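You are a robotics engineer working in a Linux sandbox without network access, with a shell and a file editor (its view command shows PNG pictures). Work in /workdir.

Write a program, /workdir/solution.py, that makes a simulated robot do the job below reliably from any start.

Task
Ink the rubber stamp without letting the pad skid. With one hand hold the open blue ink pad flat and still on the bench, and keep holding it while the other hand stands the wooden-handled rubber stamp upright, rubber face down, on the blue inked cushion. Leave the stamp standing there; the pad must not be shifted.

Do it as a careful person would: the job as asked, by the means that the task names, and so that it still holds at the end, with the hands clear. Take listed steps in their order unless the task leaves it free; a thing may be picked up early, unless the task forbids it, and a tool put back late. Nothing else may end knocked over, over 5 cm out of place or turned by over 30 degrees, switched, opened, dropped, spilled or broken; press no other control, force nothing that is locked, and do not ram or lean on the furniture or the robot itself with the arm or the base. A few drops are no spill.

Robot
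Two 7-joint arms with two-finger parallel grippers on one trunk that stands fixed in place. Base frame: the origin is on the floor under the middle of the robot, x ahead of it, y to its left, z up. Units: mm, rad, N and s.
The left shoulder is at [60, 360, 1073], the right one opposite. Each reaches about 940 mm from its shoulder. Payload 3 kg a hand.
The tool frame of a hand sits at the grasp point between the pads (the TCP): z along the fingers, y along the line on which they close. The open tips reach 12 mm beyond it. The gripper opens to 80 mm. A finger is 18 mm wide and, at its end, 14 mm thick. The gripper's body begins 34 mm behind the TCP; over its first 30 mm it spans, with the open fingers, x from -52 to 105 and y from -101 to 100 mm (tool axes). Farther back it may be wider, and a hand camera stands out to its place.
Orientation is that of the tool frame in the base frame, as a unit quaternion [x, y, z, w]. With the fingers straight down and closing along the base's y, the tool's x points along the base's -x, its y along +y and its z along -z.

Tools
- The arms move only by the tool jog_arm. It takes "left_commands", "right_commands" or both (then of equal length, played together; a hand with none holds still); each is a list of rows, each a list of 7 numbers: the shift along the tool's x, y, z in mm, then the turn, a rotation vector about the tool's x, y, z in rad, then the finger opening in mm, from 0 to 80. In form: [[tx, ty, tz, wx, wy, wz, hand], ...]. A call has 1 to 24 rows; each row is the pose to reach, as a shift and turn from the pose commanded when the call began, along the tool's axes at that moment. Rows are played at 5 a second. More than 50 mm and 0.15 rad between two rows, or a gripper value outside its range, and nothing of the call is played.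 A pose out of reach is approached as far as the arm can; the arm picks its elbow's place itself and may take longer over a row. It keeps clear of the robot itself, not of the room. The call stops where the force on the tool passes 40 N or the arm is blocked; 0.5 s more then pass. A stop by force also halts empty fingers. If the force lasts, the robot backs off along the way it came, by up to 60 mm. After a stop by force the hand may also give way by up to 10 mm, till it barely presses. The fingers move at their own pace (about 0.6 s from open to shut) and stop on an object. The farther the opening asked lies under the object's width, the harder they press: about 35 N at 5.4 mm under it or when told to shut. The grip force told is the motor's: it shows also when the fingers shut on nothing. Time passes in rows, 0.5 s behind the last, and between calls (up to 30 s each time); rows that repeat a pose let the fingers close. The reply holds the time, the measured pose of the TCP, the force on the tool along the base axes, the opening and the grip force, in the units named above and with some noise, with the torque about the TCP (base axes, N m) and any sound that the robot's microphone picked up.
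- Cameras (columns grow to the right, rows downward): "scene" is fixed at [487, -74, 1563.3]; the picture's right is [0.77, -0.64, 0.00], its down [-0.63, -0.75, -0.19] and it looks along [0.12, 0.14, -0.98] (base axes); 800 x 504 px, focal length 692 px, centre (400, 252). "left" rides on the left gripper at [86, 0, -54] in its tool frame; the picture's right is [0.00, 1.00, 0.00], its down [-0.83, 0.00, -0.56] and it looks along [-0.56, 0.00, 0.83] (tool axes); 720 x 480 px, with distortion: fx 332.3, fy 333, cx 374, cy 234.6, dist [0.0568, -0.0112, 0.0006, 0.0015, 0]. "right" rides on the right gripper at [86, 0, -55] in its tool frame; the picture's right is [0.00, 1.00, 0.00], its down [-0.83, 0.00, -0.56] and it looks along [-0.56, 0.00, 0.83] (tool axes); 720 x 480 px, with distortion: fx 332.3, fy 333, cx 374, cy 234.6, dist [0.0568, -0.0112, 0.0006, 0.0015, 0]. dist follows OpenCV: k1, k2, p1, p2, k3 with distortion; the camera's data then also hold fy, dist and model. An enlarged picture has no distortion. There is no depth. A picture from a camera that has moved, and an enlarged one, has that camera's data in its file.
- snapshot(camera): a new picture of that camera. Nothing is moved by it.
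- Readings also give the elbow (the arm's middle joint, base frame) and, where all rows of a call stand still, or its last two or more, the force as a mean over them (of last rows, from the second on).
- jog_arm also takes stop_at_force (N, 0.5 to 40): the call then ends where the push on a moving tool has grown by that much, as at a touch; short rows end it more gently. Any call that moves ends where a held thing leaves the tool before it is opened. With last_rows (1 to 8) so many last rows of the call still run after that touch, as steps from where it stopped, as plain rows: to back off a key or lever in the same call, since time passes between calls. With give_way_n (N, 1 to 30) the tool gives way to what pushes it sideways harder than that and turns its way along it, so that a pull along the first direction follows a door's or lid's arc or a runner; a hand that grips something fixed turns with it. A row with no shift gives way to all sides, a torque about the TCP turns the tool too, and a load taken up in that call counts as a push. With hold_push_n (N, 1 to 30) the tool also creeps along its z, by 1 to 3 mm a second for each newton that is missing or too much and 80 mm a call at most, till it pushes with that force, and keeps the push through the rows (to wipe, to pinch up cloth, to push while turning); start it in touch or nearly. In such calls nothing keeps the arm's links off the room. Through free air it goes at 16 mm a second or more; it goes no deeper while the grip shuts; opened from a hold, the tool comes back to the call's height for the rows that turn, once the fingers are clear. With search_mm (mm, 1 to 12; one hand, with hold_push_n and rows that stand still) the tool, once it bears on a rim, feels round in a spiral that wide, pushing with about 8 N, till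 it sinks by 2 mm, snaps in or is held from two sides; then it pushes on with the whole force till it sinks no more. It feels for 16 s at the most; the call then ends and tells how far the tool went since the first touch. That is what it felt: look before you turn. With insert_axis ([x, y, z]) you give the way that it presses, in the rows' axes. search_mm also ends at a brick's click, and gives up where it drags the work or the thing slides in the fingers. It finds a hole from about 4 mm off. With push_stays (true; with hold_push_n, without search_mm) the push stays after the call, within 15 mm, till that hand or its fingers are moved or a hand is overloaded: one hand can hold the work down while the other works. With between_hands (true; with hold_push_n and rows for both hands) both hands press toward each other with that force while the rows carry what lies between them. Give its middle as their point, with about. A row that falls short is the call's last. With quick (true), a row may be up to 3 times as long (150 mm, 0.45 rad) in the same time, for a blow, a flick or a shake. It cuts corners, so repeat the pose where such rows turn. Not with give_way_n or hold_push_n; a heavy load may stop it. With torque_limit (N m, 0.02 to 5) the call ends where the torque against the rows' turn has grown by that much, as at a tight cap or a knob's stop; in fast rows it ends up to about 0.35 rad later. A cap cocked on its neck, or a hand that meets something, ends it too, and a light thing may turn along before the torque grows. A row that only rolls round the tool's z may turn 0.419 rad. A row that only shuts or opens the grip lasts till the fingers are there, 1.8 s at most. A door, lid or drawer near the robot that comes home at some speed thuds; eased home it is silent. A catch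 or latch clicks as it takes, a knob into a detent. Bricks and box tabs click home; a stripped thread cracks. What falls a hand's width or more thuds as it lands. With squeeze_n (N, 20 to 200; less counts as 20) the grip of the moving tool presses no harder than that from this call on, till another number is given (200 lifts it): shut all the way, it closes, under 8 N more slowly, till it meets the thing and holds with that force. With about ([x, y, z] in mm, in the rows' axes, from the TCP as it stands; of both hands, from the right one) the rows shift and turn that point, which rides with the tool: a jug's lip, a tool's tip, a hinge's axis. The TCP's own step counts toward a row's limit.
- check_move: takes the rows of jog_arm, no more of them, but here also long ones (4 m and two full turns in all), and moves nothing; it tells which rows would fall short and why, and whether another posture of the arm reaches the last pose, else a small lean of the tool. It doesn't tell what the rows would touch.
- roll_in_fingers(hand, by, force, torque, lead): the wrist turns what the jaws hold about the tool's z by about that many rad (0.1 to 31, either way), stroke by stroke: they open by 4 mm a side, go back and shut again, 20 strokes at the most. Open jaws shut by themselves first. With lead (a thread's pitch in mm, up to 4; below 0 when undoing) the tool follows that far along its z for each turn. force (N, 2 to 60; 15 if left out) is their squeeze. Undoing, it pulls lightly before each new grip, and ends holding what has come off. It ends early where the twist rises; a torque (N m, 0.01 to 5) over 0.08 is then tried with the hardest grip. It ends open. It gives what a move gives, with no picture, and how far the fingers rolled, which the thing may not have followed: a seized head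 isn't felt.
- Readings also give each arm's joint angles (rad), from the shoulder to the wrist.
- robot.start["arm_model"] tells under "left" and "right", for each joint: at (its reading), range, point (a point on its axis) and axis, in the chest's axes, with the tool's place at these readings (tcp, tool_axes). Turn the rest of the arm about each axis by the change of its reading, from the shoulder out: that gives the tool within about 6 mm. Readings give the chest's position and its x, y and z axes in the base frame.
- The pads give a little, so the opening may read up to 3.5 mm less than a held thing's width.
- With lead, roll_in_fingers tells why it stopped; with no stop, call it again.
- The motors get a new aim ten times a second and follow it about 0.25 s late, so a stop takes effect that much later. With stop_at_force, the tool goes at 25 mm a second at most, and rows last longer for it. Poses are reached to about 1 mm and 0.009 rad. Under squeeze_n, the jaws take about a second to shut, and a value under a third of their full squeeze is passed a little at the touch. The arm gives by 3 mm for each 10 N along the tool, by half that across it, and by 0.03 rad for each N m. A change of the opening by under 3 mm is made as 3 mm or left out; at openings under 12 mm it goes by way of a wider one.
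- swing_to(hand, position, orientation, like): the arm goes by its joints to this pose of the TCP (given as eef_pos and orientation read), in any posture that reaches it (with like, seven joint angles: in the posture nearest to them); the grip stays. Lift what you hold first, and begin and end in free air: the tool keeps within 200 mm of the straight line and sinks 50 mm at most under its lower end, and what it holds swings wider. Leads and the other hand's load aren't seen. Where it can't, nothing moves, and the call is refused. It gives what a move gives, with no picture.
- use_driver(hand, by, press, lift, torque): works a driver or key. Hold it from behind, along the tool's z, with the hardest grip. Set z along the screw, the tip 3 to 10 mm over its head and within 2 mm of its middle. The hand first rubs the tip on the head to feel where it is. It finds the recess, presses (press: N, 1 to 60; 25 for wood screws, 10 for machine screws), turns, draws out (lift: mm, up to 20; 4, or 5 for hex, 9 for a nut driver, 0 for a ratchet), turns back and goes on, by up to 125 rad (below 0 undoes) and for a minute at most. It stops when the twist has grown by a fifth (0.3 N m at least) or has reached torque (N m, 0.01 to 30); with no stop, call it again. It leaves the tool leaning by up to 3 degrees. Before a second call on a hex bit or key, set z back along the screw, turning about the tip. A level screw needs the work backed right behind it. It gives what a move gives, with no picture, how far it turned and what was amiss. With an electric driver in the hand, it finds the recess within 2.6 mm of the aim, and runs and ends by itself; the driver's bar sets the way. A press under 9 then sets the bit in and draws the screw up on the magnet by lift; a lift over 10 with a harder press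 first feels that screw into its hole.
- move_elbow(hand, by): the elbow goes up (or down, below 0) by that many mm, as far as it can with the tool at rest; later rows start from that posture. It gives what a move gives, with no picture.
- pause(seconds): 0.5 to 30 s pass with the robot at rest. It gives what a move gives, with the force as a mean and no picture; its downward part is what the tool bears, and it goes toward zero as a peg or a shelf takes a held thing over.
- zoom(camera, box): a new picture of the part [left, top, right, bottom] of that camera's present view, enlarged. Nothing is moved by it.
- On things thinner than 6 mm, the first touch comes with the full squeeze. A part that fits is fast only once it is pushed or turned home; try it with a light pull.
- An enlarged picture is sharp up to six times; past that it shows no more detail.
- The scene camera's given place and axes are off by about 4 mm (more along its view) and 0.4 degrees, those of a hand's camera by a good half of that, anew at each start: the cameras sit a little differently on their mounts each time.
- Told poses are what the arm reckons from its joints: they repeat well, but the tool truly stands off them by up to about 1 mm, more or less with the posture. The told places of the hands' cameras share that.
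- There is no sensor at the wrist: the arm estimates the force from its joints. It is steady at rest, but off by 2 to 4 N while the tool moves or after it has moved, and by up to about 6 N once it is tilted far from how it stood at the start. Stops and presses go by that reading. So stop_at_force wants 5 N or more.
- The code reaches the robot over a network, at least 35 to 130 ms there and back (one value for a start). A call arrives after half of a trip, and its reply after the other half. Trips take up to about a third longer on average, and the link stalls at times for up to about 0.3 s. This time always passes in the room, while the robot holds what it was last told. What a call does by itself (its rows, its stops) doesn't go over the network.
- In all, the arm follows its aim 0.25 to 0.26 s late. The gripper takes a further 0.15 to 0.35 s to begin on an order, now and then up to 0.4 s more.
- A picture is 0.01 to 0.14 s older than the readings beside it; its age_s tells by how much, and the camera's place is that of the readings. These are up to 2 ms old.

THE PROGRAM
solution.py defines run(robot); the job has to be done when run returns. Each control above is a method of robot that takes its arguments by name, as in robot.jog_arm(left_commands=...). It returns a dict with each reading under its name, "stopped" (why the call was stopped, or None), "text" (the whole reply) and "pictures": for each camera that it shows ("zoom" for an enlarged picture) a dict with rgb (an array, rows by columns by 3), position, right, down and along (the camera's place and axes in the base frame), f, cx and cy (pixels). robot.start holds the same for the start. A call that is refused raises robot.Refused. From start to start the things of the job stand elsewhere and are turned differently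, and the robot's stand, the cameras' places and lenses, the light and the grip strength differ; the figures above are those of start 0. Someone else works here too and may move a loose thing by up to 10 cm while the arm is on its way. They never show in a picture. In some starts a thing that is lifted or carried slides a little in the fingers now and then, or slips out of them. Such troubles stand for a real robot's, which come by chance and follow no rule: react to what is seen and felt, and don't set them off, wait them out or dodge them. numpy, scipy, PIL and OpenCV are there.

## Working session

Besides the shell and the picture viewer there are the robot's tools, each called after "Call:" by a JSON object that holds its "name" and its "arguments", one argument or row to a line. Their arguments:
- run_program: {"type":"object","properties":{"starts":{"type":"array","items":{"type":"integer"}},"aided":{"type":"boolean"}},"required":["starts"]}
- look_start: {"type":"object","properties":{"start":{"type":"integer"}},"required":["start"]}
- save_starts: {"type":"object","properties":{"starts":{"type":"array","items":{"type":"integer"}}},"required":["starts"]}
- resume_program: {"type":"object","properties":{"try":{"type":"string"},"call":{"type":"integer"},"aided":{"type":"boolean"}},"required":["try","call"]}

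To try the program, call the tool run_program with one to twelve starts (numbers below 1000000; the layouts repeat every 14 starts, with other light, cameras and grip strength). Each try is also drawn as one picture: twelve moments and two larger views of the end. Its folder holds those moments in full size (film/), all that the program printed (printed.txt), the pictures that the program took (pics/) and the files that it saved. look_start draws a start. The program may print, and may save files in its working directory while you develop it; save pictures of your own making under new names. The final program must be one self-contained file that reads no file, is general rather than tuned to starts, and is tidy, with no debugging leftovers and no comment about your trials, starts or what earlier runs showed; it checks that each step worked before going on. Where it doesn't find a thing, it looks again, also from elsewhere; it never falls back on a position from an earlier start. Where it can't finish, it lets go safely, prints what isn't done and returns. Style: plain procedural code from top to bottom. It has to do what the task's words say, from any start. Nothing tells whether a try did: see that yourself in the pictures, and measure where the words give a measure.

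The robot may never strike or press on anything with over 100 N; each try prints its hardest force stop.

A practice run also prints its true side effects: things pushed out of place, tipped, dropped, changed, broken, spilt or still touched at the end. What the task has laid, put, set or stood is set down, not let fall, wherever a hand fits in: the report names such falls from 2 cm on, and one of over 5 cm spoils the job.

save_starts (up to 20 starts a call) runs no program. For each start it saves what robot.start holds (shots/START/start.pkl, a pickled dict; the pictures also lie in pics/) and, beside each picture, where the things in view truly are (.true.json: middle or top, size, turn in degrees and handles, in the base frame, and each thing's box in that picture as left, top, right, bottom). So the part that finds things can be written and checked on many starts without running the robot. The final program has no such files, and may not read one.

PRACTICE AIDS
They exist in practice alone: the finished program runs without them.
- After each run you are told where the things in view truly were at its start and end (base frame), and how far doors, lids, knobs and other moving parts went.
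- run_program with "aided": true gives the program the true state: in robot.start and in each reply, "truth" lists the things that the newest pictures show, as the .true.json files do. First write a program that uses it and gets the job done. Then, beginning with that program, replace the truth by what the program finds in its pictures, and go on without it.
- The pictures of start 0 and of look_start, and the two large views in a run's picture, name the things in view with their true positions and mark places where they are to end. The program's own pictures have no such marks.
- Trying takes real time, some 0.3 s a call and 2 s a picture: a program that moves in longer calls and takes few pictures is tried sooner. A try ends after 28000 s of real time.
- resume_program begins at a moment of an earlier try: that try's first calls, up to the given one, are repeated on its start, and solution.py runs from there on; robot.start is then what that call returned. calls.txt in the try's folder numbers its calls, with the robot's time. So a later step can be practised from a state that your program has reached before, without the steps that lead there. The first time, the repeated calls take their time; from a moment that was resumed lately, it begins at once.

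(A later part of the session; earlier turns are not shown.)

```bash
cd /workdir; cat dev/p3_plan.py dev/p4_run.py
```

```text
# ---------------------------------------------------------------- planning

CARRY_HEIGHT = 33.0
TRAVEL_HEIGHT = 125.0
RELEASE_OPENING = 56.0
HOLD_FORCE = 8
MAX_COST = 420.0
PARK = {"left": (np.array([430.0, 450.0, 1050.0]), FINGERS_DOWN),
        "right": (np.array([430.0, -450.0, 1050.0]), FINGERS_DOWN)}
HAND_CORNERS = np.array([[x, y * side, z] for side in (-1, 1) for x, y, z in
                         [(20, 101, -34), (-20, 101, -34), (-52, 21, -44), (100, 14, -48), (114, 14, -67)]], float)

# All grasps of the knob that are considered, as poses of the tool in the stamp's frame.
GRASP_YAWS, GRASP_LEANS, GRASP_ROLLS = combinations(
    CIRCLE, np.radians([-115, -90, -80, -68, -45, -35, -22, -10, 0, 10, 20, 30, 38, 45, 50]), np.radians([-20, 0, 20]))
GRASP_ROTS = tool_rot(GRASP_YAWS, GRASP_LEANS, GRASP_ROLLS)
GRASP_PLACES = KNOB - 4 * UP - 3 * np.cos(GRASP_LEANS)[:, None] * GRASP_ROTS[:, :, 2]

# Where the pad can be held down (x, y, z, cost): on its open lid or, if need be, on an end of its tray.
HOLD_SPOTS = ([(x, LID_MIDDLE + y, LID_FLOOR, 0.1 * np.hypot(x, y)) for x in (-33, 0, 33) for y in (-13, 0, 14)]
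              + [(x, y, CUSHION_TOP + 1, 70) for x in (-43, 43) for y in (-20, 0, 20)])


def other(hand):
    return HANDS[hand == "left"]


def tool_pose(job, hand):
    return np.array(job["now"][hand + "_eef_pos"]), Rotation.from_quat(job["now"][hand + "_orientation"]).as_matrix()


def park_joints(arm):
    return solve_arm(arm, *(part[None] for part in PARK[arm["hand"]]))[0]


def judge(job, hand, positions, rots, opening):
    """The cost of each tool pose (reach, limits, other things, the bench, blocked poses) and the arm's balls there."""
    joints, cost = solve_arm(job["arms"][hand], positions, rots)
    balls = arm_balls(job["arms"][hand], joints, opening)
    room = (job["clutter"].query(balls[..., :3], distance_upper_bound=110)[0] - balls[..., 3]).min(1)
    corners = positions[:, None] + HAND_CORNERS @ rots.transpose(0, 2, 1)
    lows = np.hstack([corners[..., 2] - 10 * over_pad(job["pad"], corners, 5),
                      np.where(balls[..., 3] > 45, balls[..., 2] - balls[..., 3] - 10, np.inf)])
    tips = positions[:, 2] + 12 * rots[:, 2, 2] - (opening / 2 + 7) * np.abs(rots[:, 2, 1])
    clearance = np.minimum(lows.min(1), tips + 12) - job["bench"]
    cost += (25 - room).clip(0) + 4 * (5 - room).clip(0) + 5 * (15 - clearance).clip(0)
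    for position, rot in job["blocked"][hand]:
        cost += 100 * ((np.linalg.norm(positions - position, axis=1) < 30) & (np.sum(rots * rot, (1, 2)) > 2.9))
    return np.where(clearance < 8, np.inf, cost), balls


def judge_way(job, hand, poses, opening):
    legs = [between(hand, a, b, np.linspace(0, 1, 7)) for a, b in zip(poses, poses[1:])]
    cost, balls = judge(job, hand, *map(np.concatenate, zip(*legs)), opening)
    return cost.max(), balls


def gap_cost(gap):
    return (35 - gap).clip(0) + 4 * (18 - gap).clip(0) + 200 * (5 - gap).clip(0)


def trail_cost(job, places):
    """The cost of carrying the stamp to places: a short way is best, off the pad, other things and the bench's edge."""
    start = np.append(job["stamp"][0][:2], job["bench"])
    trail = np.linspace(start + CARRY_HEIGHT * UP, places, 12)
    return (0.04 * np.linalg.norm(places - start, axis=-1) + 30 * over_pad(job["pad"], trail, 20).mean(0)
            + 2 * (45 - job["clutter"].query(trail)[0].min(0)).clip(0)
            + 0.5 * (110 - grid_value(job["inside"], places)).clip(0))


def cheapest(options):
    return sorted((option for option in options if option["cost"] < MAX_COST), key=lambda option: option["cost"])


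def approach(pick):
    return [shifted(pick, TRAVEL_HEIGHT * UP), shifted(pick, 18 * UP - 45 * pick[1][:, 2])]


def lifted(stamp, grasp):
    """The tool's pose with the stamp lifted; a lying stamp goes higher, so that its block can swing down."""
    return shifted(compose(stamp, grasp), CARRY_HEIGHT * (1 + 0.4 * np.sin(tilt_of(stamp[1]))) * UP)


def carry_start(job, grasp):
    return tool_pose(job, job["carrier"]) if job["carrier"] else lifted(job["stamp"], grasp)


def untipped(hand, start, end, share):
    """The tool's pose after that share of the way and the turn from start to end, but as high and tipped as before."""
    positions, rots = between(hand, start, level_with(end, start), [share])
    return positions[0], tool_rot(tool_angles(hand, rots[0])[0], *tool_angles(hand, start[1])[1:])


def leaving(pose, aside):
    """The way of the open hand off the knob, and then out from beside the other hand."""
    backed = shifted(pose, -42 * pose[1][:, 2])
    return [backed, shifted(backed, 0.3 * aside + 25 * UP), shifted(backed, aside + 70 * UP)]


def judge_picks(job, hand):
    """The cost of each grasp of the stamp where it is; of a stamp in the hand, only its present grasp counts."""
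    if job["carrier"]:
        likeness = np.sum(GRASP_ROTS * job["grasp"][1], (1, 2))
        return np.where((likeness >= max(likeness.max(), 1 + 2 * np.cos(0.15))) & (hand == job["carrier"]), 0, np.inf)
    rots = job["stamp"][1] @ GRASP_ROTS
    cost = judge(job, hand, to_base(job["stamp"], GRASP_PLACES), rots, 80)[0]
    cost[np.abs(rots[:, 2, 1]) > 0.36] = np.inf
    return cost + 2 * np.abs(tool_angles(hand, rots)[0])


def judge_fetch(job, hand, grasp):
    """The cost of the hand's way to the stamp, with the other hand parked."""
    if job["carrier"]:
        return 0.0
    pick = compose(job["stamp"], grasp)
    cost, balls = judge_way(job, hand, [tool_pose(job, hand), *approach(pick), pick], 80)
    return 0.5 * cost + gap_cost(gaps(job["parked"][other(hand)], balls).min() - 10)


def list_grasps(job, hand, pick_costs):
    """Ways to take the stamp by its knob and stand it on the cushion, the cheapest first."""
    pad, options = job["pad"], []
    pick_yaws, set_yaws = (tool_angles(hand, pose[1] @ GRASP_ROTS)[0] for pose in (job["stamp"], pad))
    for along in (-10, 0, 10):
        middle = np.array([along, 0, CUSHION_TOP])
        set_costs, balls = judge(job, hand, to_base(pad, middle + GRASP_PLACES), pad[1] @ GRASP_ROTS, RELEASE_OPENING)
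        set_costs += 25 * GRASP_LEANS ** 2 + 200 * GRASP_ROLLS ** 2 + 0.8 * abs(along)
        for i in np.flatnonzero(set_costs < MAX_COST):
            twists = GRASP_YAWS[i] - GRASP_YAWS
            askew = np.abs(np.sin(twists))
            costs = pick_costs + 4 * np.abs(pick_yaws - set_yaws[i]) + 70 * askew
            costs[(askew > 0.3) | (GRASP_LEANS != GRASP_LEANS[i]) | (GRASP_ROLLS != GRASP_ROLLS[i])] = np.inf
            k = costs.argmin()
            options.append(dict(cost=costs[k] + set_costs[i], grasp=(GRASP_PLACES[k], GRASP_ROTS[k]),
                                goal=(middle, turn("z", twists[k])), balls=balls[i]))
    return cheapest(options)


def list_holds(job, hand):
    """Ways to press the shut fingertips on the pad, the cheapest first."""
    pad = job["pad"]
    spots, yaws, leans, rolls = combinations(
        HOLD_SPOTS, CIRCLE, np.radians([-45, -40, -30, -15, 2, 15, 24, 28]), np.radians([-12, 0, 12]))
    rots = tool_rot(yaws, leans, rolls)
    places = spots[:, :3] + np.outer(np.abs(rots[:, 2, :2]) @ [7, 12], UP) - 12 * rots[:, :, 2]
    costs, balls = judge(job, hand, to_base(pad, places), pad[1] @ rots, 0)
    costs += spots[:, 3] + 25 * leans ** 2 + 300 * rolls ** 2 + 2 * np.abs(tool_angles(hand, pad[1] @ rots)[0])
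    costs += 8 * (8 - grid_value(job["inside"], to_base(pad, spots[:, :3]))).clip(0)
    return cheapest(dict(cost=costs[i], hold=(places[i], rots[i]), balls=balls[i]) for i in range(len(costs)))


def pair_costs(job, grasps, holds):
    """The cost of each grasp with each hold, by the room that the holding hand leaves to the stamp and its hand."""
    hold_balls = np.array([hold["balls"] for hold in holds])
    stamps = np.vstack([stamp_balls(compose(job["pad"], grasp["goal"])) for grasp in grasps])
    room = np.minimum(gaps([grasp["balls"] for grasp in grasps], hold_balls), gaps(stamps, hold_balls) + 6)
    return gap_cost(room) + np.add.outer([grasp["cost"] for grasp in grasps], [hold["cost"] for hold in holds])


def list_pairs(job, stamper, pick_costs):
    """Grasps and holds that fit side by side at the pad: the best of a sample, bettered by turns."""
    grasps = list_grasps(job, stamper, pick_costs)[:1200]
    holds = list_holds(job, other(stamper))[:3000] if grasps else []
    if not holds:
        return []
    some_grasps, some_holds = grasps[::1 + len(grasps) // 150], holds[::1 + len(holds) // 350]
    seeds, pairs = [some_grasps[i] for i in np.argsort(pair_costs(job, some_grasps, some_holds).min(1))[:8]], {}
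    for _ in range(2):
        partners = np.unique(pair_costs(job, seeds, holds).argmin(1))
        costs = pair_costs(job, grasps, [holds[j] for j in partners])
        for column, j in enumerate(partners):
            for i in np.argsort(costs[:, column])[:3]:
                pairs[i, j] = dict(grasps[i], cost=costs[i, column], hold=holds[j]["hold"],
                                   stamper=stamper, holder=other(stamper))
        seeds = [grasps[i] for i in np.unique(costs.argmin(0))]
    return list(pairs.values())


def add_ways(job, plan):
    """Choose where the stamp waits beside the pad while the other hand comes, and add the cost of all ways."""
    stamper, holder, pad = plan["stamper"], plan["holder"], job["pad"]
    hold, goal = compose(pad, plan["hold"]), compose(pad, plan["goal"])
    start, down = carry_start(job, plan["grasp"]), compose(goal, plan["grasp"])
    over = shifted(down, (CARRY_HEIGHT - CUSHION_TOP) * UP)
    come_cost, come = judge_way(job, holder, [PARK[holder], shifted(hold, TRAVEL_HEIGHT * UP), hold], 0)
    common = plan["cost"] + 0.5 * come_cost + judge_fetch(job, stamper, plan["grasp"])
    best = dict(plan, cost=np.inf)
    for angle, distance in zip(*combinations(CIRCLE[::2], (120, 170))):
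        aside = distance * np.array([np.cos(angle), np.sin(angle), 0])
        foot = goal[0] + aside
        if over_pad(pad, foot, 45) or grid_value(job["inside"], foot) < 40 or common > MAX_COST:
            continue
        carry_cost, carry = judge_way(job, stamper, [start, shifted(over, aside), over], KNOB_WIDTH)
        leave_cost, leave = judge_way(job, stamper, [down, *leaving(down, aside), PARK[stamper]], RELEASE_OPENING)
        passing = min(gaps(come[-1:], carry[7:]).min(), gaps(come[-1:], leave).min(),
                      gaps(stamp_balls((np.linspace(foot, goal[0], 7)[:, None], goal[1])), come[-1:]).min() + 6)
        cost = (common + 0.5 * max(carry_cost, leave_cost) + trail_cost(job, foot) + 0.04 * distance
                + gap_cost(min(gaps(carry[7:8], come).min(), gaps(job["parked"][holder], carry).min()) - 10)
                + 0.5 * gap_cost(passing))
        if cost < best["cost"]:
            best = dict(plan, cost=cost, aside=aside)
    return best


def list_plans(job):
    plans = []
    for pair in cheapest(pair for hand in HANDS for pair in list_pairs(job, hand, judge_picks(job, hand)))[:25]:
        if len(plans) >= 5 and pair["cost"] + 15 > min(plan["cost"] for plan in plans):
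            break
        plans.append(add_ways(job, pair))
    return cheapest(plans)


def list_picks(job, rot):
    """The best grasps of each hand, as (cost, hand, grasp), for a stamp that is to be put down turned by rot."""
    if job["carrier"]:
        return [(0.0, job["carrier"], job["grasp"])]
    slants = 25 * np.arccos(-(rot @ GRASP_ROTS)[:, 2, 2].clip(-1, 1)) ** 2 + 200 * GRASP_ROLLS ** 2
    costs = {hand: judge_picks(job, hand) + slants for hand in HANDS}
    return [(costs[hand][k], hand, (GRASP_PLACES[k], GRASP_ROTS[k]))
            for hand in HANDS for k in np.argsort(costs[hand])[:16] if costs[hand][k] < MAX_COST]


def judge_carry(job, hand, start, end, share):
    """The cost of a way on which the stamp is tipped after that share of it; the later, the easier for the wrist."""
    cost, balls = judge_way(job, hand, [start, untipped(hand, start, end, share), end], KNOB_WIDTH)
    return 0.5 * min(cost, MAX_COST) + gap_cost(gaps(job["parked"][other(hand)], balls).min() - 10) + 30 * (1 - share)


def list_moves(job, rest, wanted):
    """Ways to put the stamp on a bare part of the bench, where the wanted pair's grasp can be taken next.

    rest is the stamp's pose there, but for its place and its yaw.
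    """
    spots = grid([job["bench"] + rest[0][2]])[::6, ::6, 0][job["bare"][::6, ::6] > 48 + 2 * rest[0][2]]
    spots, turns = combinations(spots[~over_pad(job["pad"], spots, 70 + 2 * rest[0][2])],
                                turn("z", CIRCLE[:, None]) @ rest[1])
    if not len(spots):
        return []

    def judge_spots(hand, grasp):
        return judge(job, hand, spots + turns @ grasp[0], turns @ grasp[1], 80)[0]

    spot_costs = trail_cost(job, spots) + 0.04 * np.linalg.norm(spots - job["pad"][0], axis=1)
    if wanted:
        spot_costs += judge_spots(wanted["stamper"], wanted["grasp"]).clip(0, 150)
    spots, turns, spot_costs = (values[np.argsort(spot_costs)[:500]] for values in (spots, turns, spot_costs))
    options = []
    for pick_cost, hand, grasp in list_picks(job, rest[1]):
        start = carry_start(job, grasp)
        costs = spot_costs + judge_spots(hand, grasp)
        costs += 4 * np.abs(tool_angles(hand, turns @ grasp[1])[0] - tool_angles(hand, start[1])[0])
        goal = spots[costs.argmin()], turns[costs.argmin()]
        carry_cost, share = min((judge_carry(job, hand, start, lifted(goal, grasp), share), share)
                                for share in (0, 0.5, 1))
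        options.append(dict(cost=pick_cost + costs.min() + judge_fetch(job, hand, grasp) + carry_cost,
                            stamper=hand, grasp=grasp, goal=goal, tip_from=share))
    return cheapest(options)


def list_restands(job, wanted):
    """Ways to stand the stamp on the bench and, in case it lies too badly for that, to turn it round first."""
    stands = list_moves(job, (np.zeros(3), np.eye(3)), wanted)[:8]
    if job["carrier"] or tilt_of(job["stamp"][1]) < 1:
        return stands
    k = np.argmin((job["stamp"][1] @ GRASP_ROTS)[:, 2, 2] + (GRASP_LEANS < np.radians(-70)))
    lying, next_grasp = shifted(job["stamp"], -job["bench"] * UP), (GRASP_PLACES[k], GRASP_ROTS[k])
    turns = cheapest(option for hand in HANDS
                     for option in list_moves(job, lying, dict(stamper=hand, grasp=next_grasp)))[:8]
    return stands + turns if stands and (stands[0]["cost"] < 200 or job["restands"]) else turns + stands


# ---------------------------------------------------------------- moving

class Setback(Exception):
    """A step didn't work as it should; the job is begun anew."""


def setback_at(job, hand, reason):
    """A setback that also makes later plans avoid the hand's present pose."""
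    job["blocked"][hand].append(tool_pose(job, hand))
    return Setback(reason)


def as_rows(origin, poses, opening):
    return [[*to_local(origin, position).tolist(), *Rotation.from_matrix(origin[1].T @ rot).as_rotvec().tolist(),
< truncated lines 289-326 >
...P) for z in np.linspace(0, before + 12, 15)[1:]], 0,
                      stop_at_force=5)
        height = tool_pose(job, hand)[0][2] - level
        if not stopped or height < 5 or before - 1 < height < leeway:
            return bool(stopped)
    return False


def park(job, hand):
    """Take an empty hand straight up from whatever it is near, then back beside the trunk in the plain posture."""
    pose = tool_pose(job, hand)
    if job["bench"] is not None and pose[0][2] < job["bench"] + TRAVEL_HEIGHT:
        opening = np.clip(job["now"][hand + "_gripper_width"], 0, 80)
        move(job, hand, [shifted(pose, 20 * UP), shifted(pose, TRAVEL_HEIGHT * UP)], opening, step=24)
    if np.linalg.norm(pose[0] - PARK[hand][0]) > 10:
        move(job, hand, [PARK[hand]], 80)
        joints = park_joints(job["arms"][hand])[0]
        if np.abs(job["now"][hand + "_joint angles"] - joints).max() > 0.35:
            job["now"] = job["robot"].swing_to(hand=hand, position=PARK[hand][0].tolist(), like=joints.tolist(),
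                                               orientation=Rotation.from_matrix(PARK[hand][1]).as_quat().tolist())


def park_empty_hands(job):
    for hand in sorted(HANDS, key=lambda hand: -tool_pose(job, hand)[0][2]):
        if hand != job["carrier"]:
            park(job, hand)


# ---------------------------------------------------------------- looking

CAMERAS = ("scene", *HANDS)
LOOKOUTS = [(520, 220, 0.0), (700, 260, 0.0), (560, 330, 0.9)]


def as_view(job, picture):
    return read_view(picture, np.vstack([arm_balls(job["arms"][hand], np.array([job["now"][hand + "_joint angles"]]),
                                                   job["now"][hand + "_gripper_width"])[0] for hand in HANDS]))


def look(job, camera):
    return as_view(job, job["robot"].snapshot(camera=camera)["pictures"][camera])


def look_around(job):
    """Yield all views so far: first with the empty hands parked, then from one lookout after another."""
    park_empty_hands(job)
    views = [look(job, camera) for camera in CAMERAS]
    yield views
    for x, y, yaw in () if job["carrier"] else LOOKOUTS:
        for hand, side in zip(HANDS, (1, -1)):
            move(job, hand, [(np.array([x, side * y, PARK[hand][0][2]]), tool_rot(side * yaw))], 80)
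        views += [look(job, hand) for hand in HANDS]
        yield views


def survey(job, views):
    """Find the pad, the stamp, the bench and what else stands on it; False if pad or stamp doesn't show."""
    pads = [pad for pad in (find_pad(view, job["bench"]) for view in views) if pad is not None]
    if job["carrier"]:
        job.update(bare=map_bench(views, job["bench"])[1],
                   stamp=compose(tool_pose(job, job["carrier"]), inverse(job["grasp"])))
    elif pads:
        bench = job["bench"] if job["bench"] is not None else np.median([pad[0][2] for pad in pads])
        inside, bare = map_bench(views, bench)
        stamp = find_stamp(views, bench, inside, pads[0])
        if stamp is None:
            return False
        job.update(bench=bench, inside=inside, bare=bare, stamp=stamp,
                   clutter=cKDTree(map_clutter(views, bench, inside, pads[0], stamp)))
    if pads:
        job["pad"] = np.append(pads[0][0][:2], job["bench"]), pads[0][1]
    return bool(pads)


def cushion_in_sight(view, pad):
    """The share of the cushion that neither robot nor stamp hides, less for a view from low down."""
    spots = to_base(pad, [[x, y, CUSHION_TOP] for x in range(-50, 51, 10) for y in range(-30, 31, 10)])
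    sight = view["position"] - spots
    shows = sample(view, view["clear"] * (1 - view["wood"]), spots) > 0.5
    return np.mean(shows * sight[:, 2] / np.linalg.norm(sight, axis=1))


def match_pad(view, pad):
    return fit_shape(view, CUSHION_SHAPE, pad, [4, 4, 3, 0, 0, 0.05], size=200, must_show=0.3)


def signs_of_shift(view, pad):
    """The area in square cm where bare bench shows within the pad's outline, or ink blue beside its cushion."""
    spots = np.column_stack(combinations(np.arange(-150, 151, 5), np.arange(-130, 201, 5), [CUSHION_TOP - 4]))
    points = to_base(pad, spots)
    green, blue = (sample(view, view[colour] * view["clear"], points) > 0.9 for colour in ("green", "blue"))
    beside = np.any(np.abs(spots[:, :2]) > CUSHION_HALF + 20, 1)
    return 0.25 * np.count_nonzero(green & over_pad(pad, points, -12) | blue & beside)


def check_pad(job, hand):
    """Measure the pad again from a hand, this one first; the far scene camera serves only to bear it out."""
    missed = False
    for camera in (hand, other(hand), "scene"):
        view = look(job, camera)
        sight = cushion_in_sight(view, job["pad"])
        if sight > 0.3:
            pad, contrast = match_pad(view, job["pad"])
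            if contrast > 0.77 and np.linalg.norm((pad[0] - job["pad"][0])[:2]) < 20:
                if camera != "scene":
                    job["pad"] = np.append(pad[0][:2], job["bench"]), pad[1]
                return
        missed |= sight > 0.45 or signs_of_shift(view, job["pad"]) > 8
    if missed:
        raise setback_at(job, hand, "the pad isn't where it was")


def check_grasp(job):
    """Measure how the stamp sits in the fingers, where it may have slid."""
    view, tool = look(job, job["carrier"]), tool_pose(job, job["carrier"])
    stamp, contrast = fit_shape(view, STAMP_SHAPE, compose(tool, inverse(job["grasp"])),
                                [3, 3, 3, 0.08, 0.08, 0.08], KNOB, size=150, must_show=0.5)
    if contrast > 0.6:
        job["grasp"] = compose(inverse(stamp), tool)


# ---------------------------------------------------------------- the steps of the job

def within_reach(job, plan):
    """Ask the robot whether both arms can go the plan's ways."""
    stamper, holder = plan["stamper"], other(plan["stamper"])
    tool, pick = tool_pose(job, stamper), compose(job["stamp"], plan["grasp"])
    fetch = [tool] * 3 if job["carrier"] else [tool, shifted(pick, TRAVEL_HEIGHT * UP), pick]
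    if "hold" in plan:
        hold, down = compose(job["pad"], plan["hold"]), compose(compose(job["pad"], plan["goal"]), plan["grasp"])
        keys = {stamper: fetch + [shifted(down, plan["aside"] + 20 * UP)] * 3 + [down, leaving(down, plan["aside"])[0]],
                holder: [PARK[holder]] * 4 + [shifted(hold, TRAVEL_HEIGHT * UP)] + [hold] * 3}
    else:
        down = compose(plan["goal"], plan["grasp"])
        keys = {stamper: fetch + [untipped(stamper, carry_start(job, plan["grasp"]), down, plan["tip_from"]), down],
                holder: [PARK[holder]] * 5}
    commands = {}
    for hand, poses in keys.items():
        origin = tool_pose(job, hand)
        legs = [between(hand, a, b, [1 / 3, 2 / 3, 1]) for a, b in zip([origin, *poses], poses)]
        commands[hand + "_commands"] = as_rows(origin, [pose for leg in legs for pose in zip(*leg)],
                                               KNOB_WIDTH if hand == stamper else 0)
    return "fall short" not in job["robot"].check_move(**commands)["text"]


def first_in_reach(job, plans, otherwise=None):
    return next((plan for plan in plans if within_reach(job, plan)), otherwise)


def choose_plan(job):
    """The cheapest plan, or None. Where the stamp's present place makes it hard, the plan is to restand it first."""
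    plan = first_in_reach(job, list_plans(job))
    if plan is None or (plan["cost"] > 140 and job["restands"] < 2):
        pairs = cheapest(pair for hand in HANDS for pair in list_pairs(job, hand, np.zeros(len(GRASP_ROTS))))
        if pairs and (plan is None or pairs[0]["cost"] + 100 < plan["cost"]):
            return first_in_reach(job, list_restands(job, pairs[0]), plan)
    return plan


def pick_up_stamp(job, hand, grasp):
    lies_on_pad = tilt_of(job["stamp"][1]) > 1 and over_pad(job["pad"], to_base(job["stamp"], KNOB / 2), 40)
    tip, opening = (0.1, 52) if lies_on_pad else (0, 80)
    park(job, other(hand))
    move(job, hand, approach(compose(job["stamp"], grasp)), 80)
    for must_show, farthest in ((0.7, 35), (0.3, 14)):
        stamp, contrast = fit_shape(look(job, hand), STAMP_SHAPE, job["stamp"], [5, 5, 5, tip, tip, 0.12],
                                    KNOB, size=150, must_show=must_show)
        if contrast < 0.6 or np.linalg.norm(stamp[0] - job["stamp"][0]) > farthest:
            raise setback_at(job, hand, "the stamp isn't where it was")
        job["stamp"] = stamp
        move(job, hand, [compose(stamp, grasp)], opening, step=10, stop_at_force=9)
    if tilt_of(stamp[1]) < 0.5 and not over_pad(job["pad"], stamp[0], 30):
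        job["bench"] = job["pad"][0][2] = stamp[0][2]
    set_fingers(job, hand, 0)
    job.update(carrier=hand, grasp=compose(inverse(stamp), tool_pose(job, hand)))
    move(job, hand, [lifted(stamp, job["grasp"])], 0, step=10)


def let_go(job):
    hand, job["carrier"] = job["carrier"], None
    set_fingers(job, hand, RELEASE_OPENING)
    if job["now"][hand + "_gripper_width"] < KNOB_WIDTH + 12:
        set_fingers(job, hand, 80)


def put_on_bench(job, plan):
    """Put the stamp on a bare part of the bench, where it can be taken with a better grasp."""
    hand = plan["stamper"]
    if not job["carrier"]:
        pick_up_stamp(job, hand, plan["grasp"])
    end = compose(plan["goal"], job["grasp"])
    move(job, hand, [untipped(hand, tool_pose(job, hand), end, plan["tip_from"])], 0, step=20)
    for _ in range(2):
        move(job, hand, [lifted(plan["goal"], job["grasp"])], 0, step=20)
        check_grasp(job)
    if not lower_to_touch(job, hand, compose(plan["goal"], job["grasp"])[0][2], leeway=25):
        raise Setback("the stamp didn't meet the bench")
    let_go(job)
    job["restands"] += 1


def hold_pad(job, plan):
    """Come down on the pad, looking at it till the last, and press on it with the shut fingertips."""
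    hand = plan["holder"]
    for height in (TRAVEL_HEIGHT, 45):
        move(job, hand, [shifted(compose(job["pad"], plan["hold"]), height * UP)], 80)
        check_pad(job, hand)
    hold = compose(job["pad"], plan["hold"])
    set_fingers(job, hand, 0)
    check_pad(job, hand)
    move(job, hand, [shifted(hold, 22 * UP)], 0, step=12)
    if not lower_to_touch(job, hand, hold[0][2]):
        raise setback_at(job, hand, "the fingers didn't meet the pad")
    tool = tool_pose(job, hand)
    jog(job, hand, [tool] * 8, 0, hold_push_n=HOLD_FORCE, push_stays=True, insert_axis=(-UP @ tool[1]).tolist())


def stand_on_cushion(job, plan):
    """Bring the stamp's face over the cushion, aim again from there and set it down while the pad is held."""
    hand, holder = plan["stamper"], plan["holder"]
    for _ in range(2):
        check_grasp(job)
        if angle_between(job["grasp"][1], plan["grasp"][1]) > 0.22:
            raise Setback("the stamp has turned in the fingers")
        check_pad(job, hand)
        goal = compose(job["pad"], plan["goal"])
        rot = goal[1] @ plan["grasp"][1]
        down = goal[0] - rot @ inverse(job["grasp"])[0], rot
        over = shifted(down, (CARRY_HEIGHT - CUSHION_TOP) * UP)
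        move(job, hand, [level_with(tool_pose(job, hand), over), over], 0, step=16)
    if job["now"][holder + "_wrist_force"][2] < HOLD_FORCE / 2:
        raise setback_at(job, holder, "the pad isn't held")
    if not lower_to_touch(job, hand, down[0][2]):
        raise setback_at(job, holder, "the stamp didn't meet the cushion")
    let_go(job)
    job["placed"] = plan["goal"]


def ink_stamp(job, plan):
    """Fetch the stamp, hold the pad, stand the stamp on it; whatever happens, the hands part in due order."""
    stamper, holder = plan["stamper"], plan["holder"]
    if not job["carrier"]:
        pick_up_stamp(job, stamper, plan["grasp"])
    down = compose(compose(job["pad"], plan["goal"]), plan["grasp"])
    over = shifted(down, (CARRY_HEIGHT - CUSHION_TOP) * UP)
    move(job, stamper, [shifted(over, plan["aside"])], 0, step=24)
    try:
        hold_pad(job, plan)
        try:
            stand_on_cushion(job, plan)
        finally:
            pose = tool_pose(job, stamper)
            if job["carrier"]:
                high = shifted(over, 10 * UP)
                move(job, stamper, [level_with(pose, high), shifted(high, plan["aside"])], 0, step=16)
            else:
                move(job, stamper, leaving(pose, down[0] + plan["aside"] - pose[0]), RELEASE_OPENING, step=16)
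                park(job, stamper)
    finally:
        park(job, holder)


def stamp_stands_on_cushion(job):
    for views in look_around(job):
        view = max(views, key=lambda view: cushion_in_sight(view, job["pad"]))
        if cushion_in_sight(view, job["pad"]) > 0.45:
            break
    pad, pad_contrast = match_pad(view, job["pad"])
    stamp, stamp_contrast = fit_shape(view, STAMP_SHAPE, compose(pad, job["placed"]), [4, 4, 0, 0, 0, 0.1], size=150)
    face = to_local(pad, to_base(stamp, FACE))[:, :2]
    return min(pad_contrast, stamp_contrast) > 0.7 and np.all(np.abs(face) < CUSHION_HALF)


def free_hands(job):
    """Set a held stamp down, on a bare place if one is in reach, and park both hands."""
    plan = first_in_reach(job, list_restands(job, None)) if job["carrier"] else None
    if plan:
        put_on_bench(job, plan)
    elif job["carrier"]:
        lower_to_touch(job, job["carrier"], job["bench"] + KNOB_WIDTH / 2)
        let_go(job)
    park_empty_hands(job)


def run(robot):
    arms = {hand: read_arm(robot.start, hand) for hand in HANDS}
    job = dict(robot=robot, now=robot.start, arms=arms, bench=None, carrier=None, placed=None, restands=0,
               blocked={hand: [] for hand in HANDS},
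               parked={hand: arm_balls(arms[hand], park_joints(arms[hand]), 80) for hand in HANDS})
    found = survey(job, [as_view(job, robot.start["pictures"][camera]) for camera in CAMERAS])
    for attempt in range(15):
        try:
            if not job["placed"]:
                if not (found and attempt == 0) and not any(survey(job, views) for views in look_around(job)):
                    free_hands(job)
                    raise Setback("the pad or the stamp isn't to be seen")
                plan = choose_plan(job)
                if plan is None:
                    free_hands(job)
                    raise Setback("there is no way for both hands to work at the pad, as things lie")
                if "hold" not in plan:
                    put_on_bench(job, plan)
                    continue
                ink_stamp(job, plan)
            if stamp_stands_on_cushion(job):
                print("Done: the stamp stands on the cushion.")
                return
            job["placed"] = None
            raise Setback("the stamp doesn't stand on the cushion")
        except (Setback, robot.Refused) as setback:
            print("Setback:", setback)
    try:
        free_hands(job)
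    except (Setback, robot.Refused) as setback:
        print("Setback:", setback)
    print("Not done: the stamp has not been stood on the cushion of the held pad.")
```

```bash
cd /workdir; cat dev/p1_see.py
```

```text
"""Hold the open ink pad down with one hand and stand the rubber stamp on its cushion with the other.

Lengths are in mm, angles in rad, forces in N. A pose is a pair (position, rotation matrix).
"""
import cv2
import numpy as np
from scipy import ndimage
from scipy.optimize import minimize
from scipy.spatial import cKDTree
from scipy.spatial.distance import cdist
from scipy.spatial.transform import Rotation

UP = np.array([0.0, 0.0, 1.0])
HANDS = ("left", "right")
CIRCLE = np.radians(np.arange(0, 360, 15))

# The pad's frame lies on the bench under the cushion's middle: x along the hinge, y toward the lid.
CUSHION_HALF = np.array([50.6, 31.5])
CUSHION_TOP = 14.0
PAD_HALF = np.array([55.0, 72.0])
LID_MIDDLE = 72.0
LID_FLOOR = 4.0
CUSHION_SHAPE = dict(colour="blue", labels=[],
                     parts=[np.array([[*CUSHION_HALF * (i, j), CUSHION_TOP] for i in (-1, 1) for j in (-1, 1)])])

# The stamp's frame lies in the middle of its rubber face: x along the block, z up the handle.
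KNOB = np.array([0.0, 0.0, 62.0])
KNOB_WIDTH = 32.0
FACE = np.array([[29 * i, 14 * j, 0] for i in (-1, 1) for j in (-1, 1)])
BLOCK = np.array([[x * i, y * j, z] for i in (-1, 1) for j in (-1, 1) for x, y, z in
                  [(29, 14, 3), (30.6, 14, 4), (29, 15.6, 4), (30.6, 14, 16), (29, 15.6, 16), (29, 14, 18)]])
NECK, PEAR = (np.array([[r * np.cos(a), r * np.sin(a), z] for z, r in profile for a in np.arange(16) * np.pi / 8])
              for profile in ([(17, 8.5), (35, 7.3)],
                              [(35, 7.3), (54, 14.6), (61, 15.5), (67, 14.7), (72, 12.3), (75.6, 7.8), (77.5, 2)]))
STAMP_SHAPE = dict(colour="wood", parts=[BLOCK, NECK, PEAR],
                   labels=[np.array([[x, y, z] for x in (-27, 27) for z in (6, 17)]) for y in (-15.6, 15.6)])

CELL = 5.0
GRID_X, GRID_Y = np.arange(300, 1200, CELL), np.arange(-750, 750, CELL)


# ---------------------------------------------------------------- geometry

def turn(axis, angle):
    return Rotation.from_euler(axis, angle).as_matrix()


def yaw_of(rot):
    return np.arctan2(rot[..., 1, 0], rot[..., 0, 0])


def tilt_of(rot):
    return np.arccos(np.clip(rot[2, 2], -1, 1))


def angle_between(a, b):
    return Rotation.from_matrix(a.T @ b).magnitude()


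def to_base(pose, points):
    return pose[0] + np.asarray(points) @ pose[1].T


def to_local(pose, points):
    return (np.asarray(points) - pose[0]) @ pose[1]


def compose(a, b):
    return to_base(a, b[0]), a[1] @ b[1]


def inverse(pose):
    return -pose[0] @ pose[1], pose[1].T


def shifted(pose, by):
    return pose[0] + by, pose[1]


def level_with(pose, other_pose):
    return np.append(pose[0][:2], other_pose[0][2]), pose[1]


def over_pad(pad, points, margin):
    return np.all(np.abs(to_local(pad, points)[..., :2] - [0, LID_MIDDLE / 2]) < PAD_HALF + margin, -1)


def combinations(*choices):
    """Every way to take one of each of the choices, as one array for each."""
    picks = np.indices([len(choice) for choice in choices]).reshape(len(choices), -1)
    return [np.asarray(choice)[pick] for choice, pick in zip(choices, picks)]


# ---------------------------------------------------------------- seeing

def ramp(value, low, high):
    return np.clip((value - low) / (high - low), 0, 1)


def read_view(picture, robot_balls):
    """A picture with maps of how wooden, ink blue, bench green and grey each pixel is, and if the robot hides it."""
    r, g, b = cv2.split(cv2.GaussianBlur(picture["rgb"].astype(np.float32), (0, 0), 0.7))
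    total = r + g + b + 30
    warmth = (r - (g + b) / 2) / total
    wood = ramp(warmth, 0.02, 0.08) * ramp(cv2.dilate(warmth, np.ones((5, 5))), 0.055, 0.085)
    blue = ramp((b - g) / total, 0.05, 0.085)
    green = ramp((g - r) / total, 0.01, 0.04) * (1 - blue)
    grey = (1 - wood) * (1 - blue) * (1 - green)
    blue *= ramp((b - g) / (cv2.dilate(b - g, np.ones((7, 7))).clip(1)), 0.2, 0.7)

    rows, columns = np.mgrid[2:r.shape[0]:4, 2:r.shape[1]:4]
    sight = rays(picture, np.dstack([columns, rows]))
    centres, radii = robot_balls[:, :3] - picture["position"], 1.1 * robot_balls[:, 3] + 1
    tangents = np.sum(centres ** 2, 1) - radii ** 2
    ahead = tangents > 45 ** 2
    hidden = sight @ centres[ahead].T > np.outer(np.linalg.norm(sight, axis=1), np.sqrt(tangents[ahead]))
    clear = cv2.resize(np.float32(~hidden.any(1)).reshape(rows.shape), r.shape[::-1])
    clear[[0, -1]] = clear[:, [0, -1]] = 0
    return dict(picture, wood=wood, blue=blue, green=green, grey=grey, clear=clear)


def project(view, points):
    """Pixels of points in the base frame; what lies behind the camera lands far off the picture."""
    ray = np.asarray(points) - view["position"]
    depth = np.maximum(ray @ view["along"], 1e-3)
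    x, y = np.clip(ray @ view["right"] / depth, -2, 2), np.clip(ray @ view["down"] / depth, -2, 2)
    k1, k2, p1, p2, k3 = view.get("dist", np.zeros(5))
    r2 = x * x + y * y
    gain = 1 + r2 * (k1 + r2 * (k2 + r2 * k3))
    x, y = (x * gain + 2 * p1 * x * y + p2 * (r2 + 2 * x * x),
            y * gain + 2 * p2 * x * y + p1 * (r2 + 2 * y * y))
    return np.stack([view["f"] * x + view["cx"], view.get("fy", view["f"]) * y + view["cy"]], -1)


def rays(view, pixels):
    lens = np.array([[view["f"], 0, view["cx"]], [0, view.get("fy", view["f"]), view["cy"]], [0, 0, 1]])
    flat = cv2.undistortPoints(np.asarray(pixels, float).reshape(-1, 1, 2), lens,
                               np.asarray(view.get("dist", np.zeros(5)), float))[:, 0]
    return view["along"] + flat @ np.array([view["right"], view["down"]])


def sample(view, image, points):
    """The image's values where the points show, nan outside the picture."""
    u, v = np.moveaxis(project(view, points), -1, 0)
    return ndimage.map_coordinates(image, [v, u], order=1, cval=np.nan)


def fit_shape(view, shape, pose, free, about=np.zeros(3), size=110, must_show=1.0):
    """Move a shape's outline onto the patch of its colour, starting at pose.

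    free holds the first search step for x, y, z and for turns about the base's axes (0: fixed).
    Returns the pose and its contrast: 1 where all inside has the colour and nothing around has.
    Labels don't count, nor do hidden parts, as long as the share must_show is in sight.
    """
    pieces = shape["parts"] + shape["labels"]
    points, cuts = np.vstack(pieces) - about, np.cumsum([len(piece) for piece in pieces])[:-1]
    pivot, free = to_base(pose, about), np.array(free, float)
    pixels = project(view, to_base(pose, points + about))
    scale = size / max(np.ptp(pixels, axis=0).max(), 1)
    corner = (pixels.min(0) + pixels.max(0)) / 2 - size / scale
    warp = np.column_stack([scale * np.eye(2), -scale * corner])
    tint, clear, wood = (cv2.warpAffine(view[key], warp, (2 * size, 2 * size))
                         for key in (shape["colour"], "clear", "wood"))
    patch = np.dstack([tint, np.maximum(tint, clear * (1 - wood))])
    brush = cv2.getStructuringElement(cv2.MORPH_ELLIPSE, (size // 14 * 2 + 1,) * 2)

    def posed(steps):
        change = np.zeros(6)
        change[free > 0] = steps * free[free > 0]
        return pivot + change[:3], Rotation.from_rotvec(change[3:]).as_matrix() @ pose[1]

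    def contrast(steps):
        mask = np.zeros(tint.shape, np.uint8)
        for k, piece in enumerate(np.split((project(view, to_base(posed(steps), points)) - corner) * scale, cuts)):
            hull = cv2.convexHull(np.int32((piece - 0.5 * np.sign(piece - piece.mean(0))) * 16))
            cv2.fillConvexPoly(mask, hull, 2 if k < len(shape["parts"]) else 1, cv2.LINE_8, 4)
        within, around = cv2.mean(patch, mask // 2), cv2.mean(patch, cv2.dilate(mask, brush) * (mask == 0))
        return within[0] / max(within[1], must_show) - around[0] / max(around[1], must_show)

    steps = np.zeros(np.count_nonzero(free))
    for reach in (1.0, -0.4) if len(steps) else ():
        simplex = np.vstack([steps, steps + reach * np.eye(len(steps))])
        steps = minimize(lambda s: 0.003 * s @ s - contrast(s), steps, method="Nelder-Mead", options=dict(
            initial_simplex=simplex, xatol=0.04, fatol=0.002, maxfev=60 * len(steps))).x
    position, rot = posed(steps)
    return (position - rot @ about, rot), contrast(steps)


def lid_greyness(view, pad):
    spots = [[x, LID_MIDDLE + y, LID_FLOOR] for x in range(-45, 46, 9) for y in range(-10, 27, 6)]
    return np.nan_to_num(sample(view, view["grey"], to_base(pad, spots)), nan=0.5).mean()


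def find_pad(view, bench):
    """The pad's pose from its blue cushion and the grey lid beside it, or None.

    While the bench's height is None, the cushion has to show whole: its size then tells its distance.
    """
    patches = cv2.morphologyEx(np.uint8(view["blue"] > 0.5), cv2.MORPH_OPEN, np.ones((3, 3)))
    best, best_contrast = None, 0.7
    for outline in cv2.findContours(patches, cv2.RETR_EXTERNAL, cv2.CHAIN_APPROX_SIMPLE)[0]:
        sight, cut_off = rays(view, outline), view["clear"][outline[..., 1], outline[..., 0]].min() < 0.5
        if cv2.contourArea(outline) < 250 or sight[:, 2].max() > -0.15 or (cut_off and bench is None):
            continue
        middle, sides, angle = cv2.minAreaRect(np.float32(sight[:, :2] / -sight[:, 2:]))
        drop = np.sqrt(4 * CUSHION_HALF.prod() / (sides[0] * sides[1]))
        if bench is not None:
            drop = view["position"][2] - bench - CUSHION_TOP
        guess = (view["position"] + drop * np.array([*middle, -1]) - CUSHION_TOP * UP,
                 turn("z", np.radians(angle + (90 if sides[1] > sides[0] else 0))))
        pad, contrast = fit_shape(view, CUSHION_SHAPE, guess, [3, 3, 6, 0, 0, 0.05], size=200,
                                  must_show=1.0 if bench is None else 0.6)
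        flipped = pad[0], pad[1] @ turn("z", np.pi)
        lead = lid_greyness(view, pad) - lid_greyness(view, flipped)
        if contrast > best_contrast and abs(lead) > 0.25:
            best, best_contrast = (pad if lead > 0 else flipped), contrast
    return best


def grid(heights):
    """Points over the whole reach of the arms, by x, y and height."""
    return np.stack(np.meshgrid(GRID_X, GRID_Y, heights, indexing="ij"), -1)


def grid_value(table, points):
    points = np.asarray(points)
    index = [(points[..., 0] - GRID_X[0]) / CELL, (points[..., 1] - GRID_Y[0]) / CELL]
    return ndimage.map_coordinates(table, np.reshape(index, (2, -1)), order=1).reshape(points.shape[:-1])


def map_bench(views, bench):
    """For each cell of the grid, how far it lies inside the bench top, and inside its bare green parts."""
    cells = grid([bench])[:, :, 0]
    green = np.any([sample(view, view["green"], cells) > 0.9 for view in views], 0)
    labels, count = ndimage.label(ndimage.binary_opening(green, np.ones((5, 5))))
    top = np.zeros(green.shape, np.uint8)
    if count:
        largest = labels == 1 + np.argmax(np.bincount(labels.ravel())[1:])
        cv2.fillConvexPoly(top, cv2.convexHull(cv2.findNonZero(np.uint8(largest))), 1)
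    inside = ndimage.distance_transform_edt(top) - ndimage.distance_transform_edt(1 - top)
    return CELL * inside, CELL * ndimage.distance_transform_edt(green & (top > 0))


def match_stamp(view, stamp):
    return fit_shape(view, STAMP_SHAPE, stamp, [6, 6, 0, 0, 0, 0.25], KNOB / 2, size=70)


def list_stamps(view, bench, inside, pad):
    """Poses in which the stamp, standing or lying, fits a wooden patch on the bench or on the pad's tray."""
    cells = grid([bench + 15])[:, :, 0]
    wood = np.nan_to_num(sample(view, view["wood"], cells)) * (inside > 0)
    spot = ndimage.gaussian_filter(wood, 13 / CELL) - ndimage.gaussian_filter(wood, 45 / CELL)
    peaks = (spot == ndimage.maximum_filter(spot, 11)) & (spot > 0.2)
    standing = [(0.0, turn("z", yaw)) for yaw in CIRCLE[:12:2]]
    lying = [[(lift, turn("z", yaw) @ fallen) for yaw in CIRCLE[::2]]
             for lift, fallen in ((16.0, turn("x", np.pi / 2)), (30.0, turn("y", 1.84)))]
    matches = []
    for cell in cells[peaks][np.argsort(-spot[peaks])[:8]]:
        sight = cell - view["position"]
        for ways in (standing, *lying):
            guesses = []
            for lift, rot in ways:
                for middle in np.outer([12, 30, 52], rot[:, 2]):
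                    low, high = (cell + sight * (bench + ground + lift + middle[2] - cell[2]) / sight[2] - middle
                                 for ground in (0, CUSHION_TOP))
                    on_tray = np.all(np.abs(to_local(pad, high + rot @ KNOB / 3)[:2]) < CUSHION_HALF + 5)
                    guesses.append(fit_shape(view, STAMP_SHAPE, (high if on_tray else low, rot), np.zeros(6), size=50))
            matches += [match_stamp(view, guess[0]) for guess in sorted(guesses, key=lambda guess: -guess[1])[:2]
                        if guess[1] > 0.35]
    return [stamp for stamp, contrast in matches if contrast > (0.65 if over_pad(pad, stamp[0], 40) else 0.74)]


def find_stamp(views, bench, inside, pad):
    """The stamp's pose that all views together bear out best, or None."""
    return max((stamp for view in views for stamp in list_stamps(view, bench, inside, pad)), default=None,
               key=lambda stamp: sum(match_stamp(view, stamp)[1] ** 5 for view in views))
```

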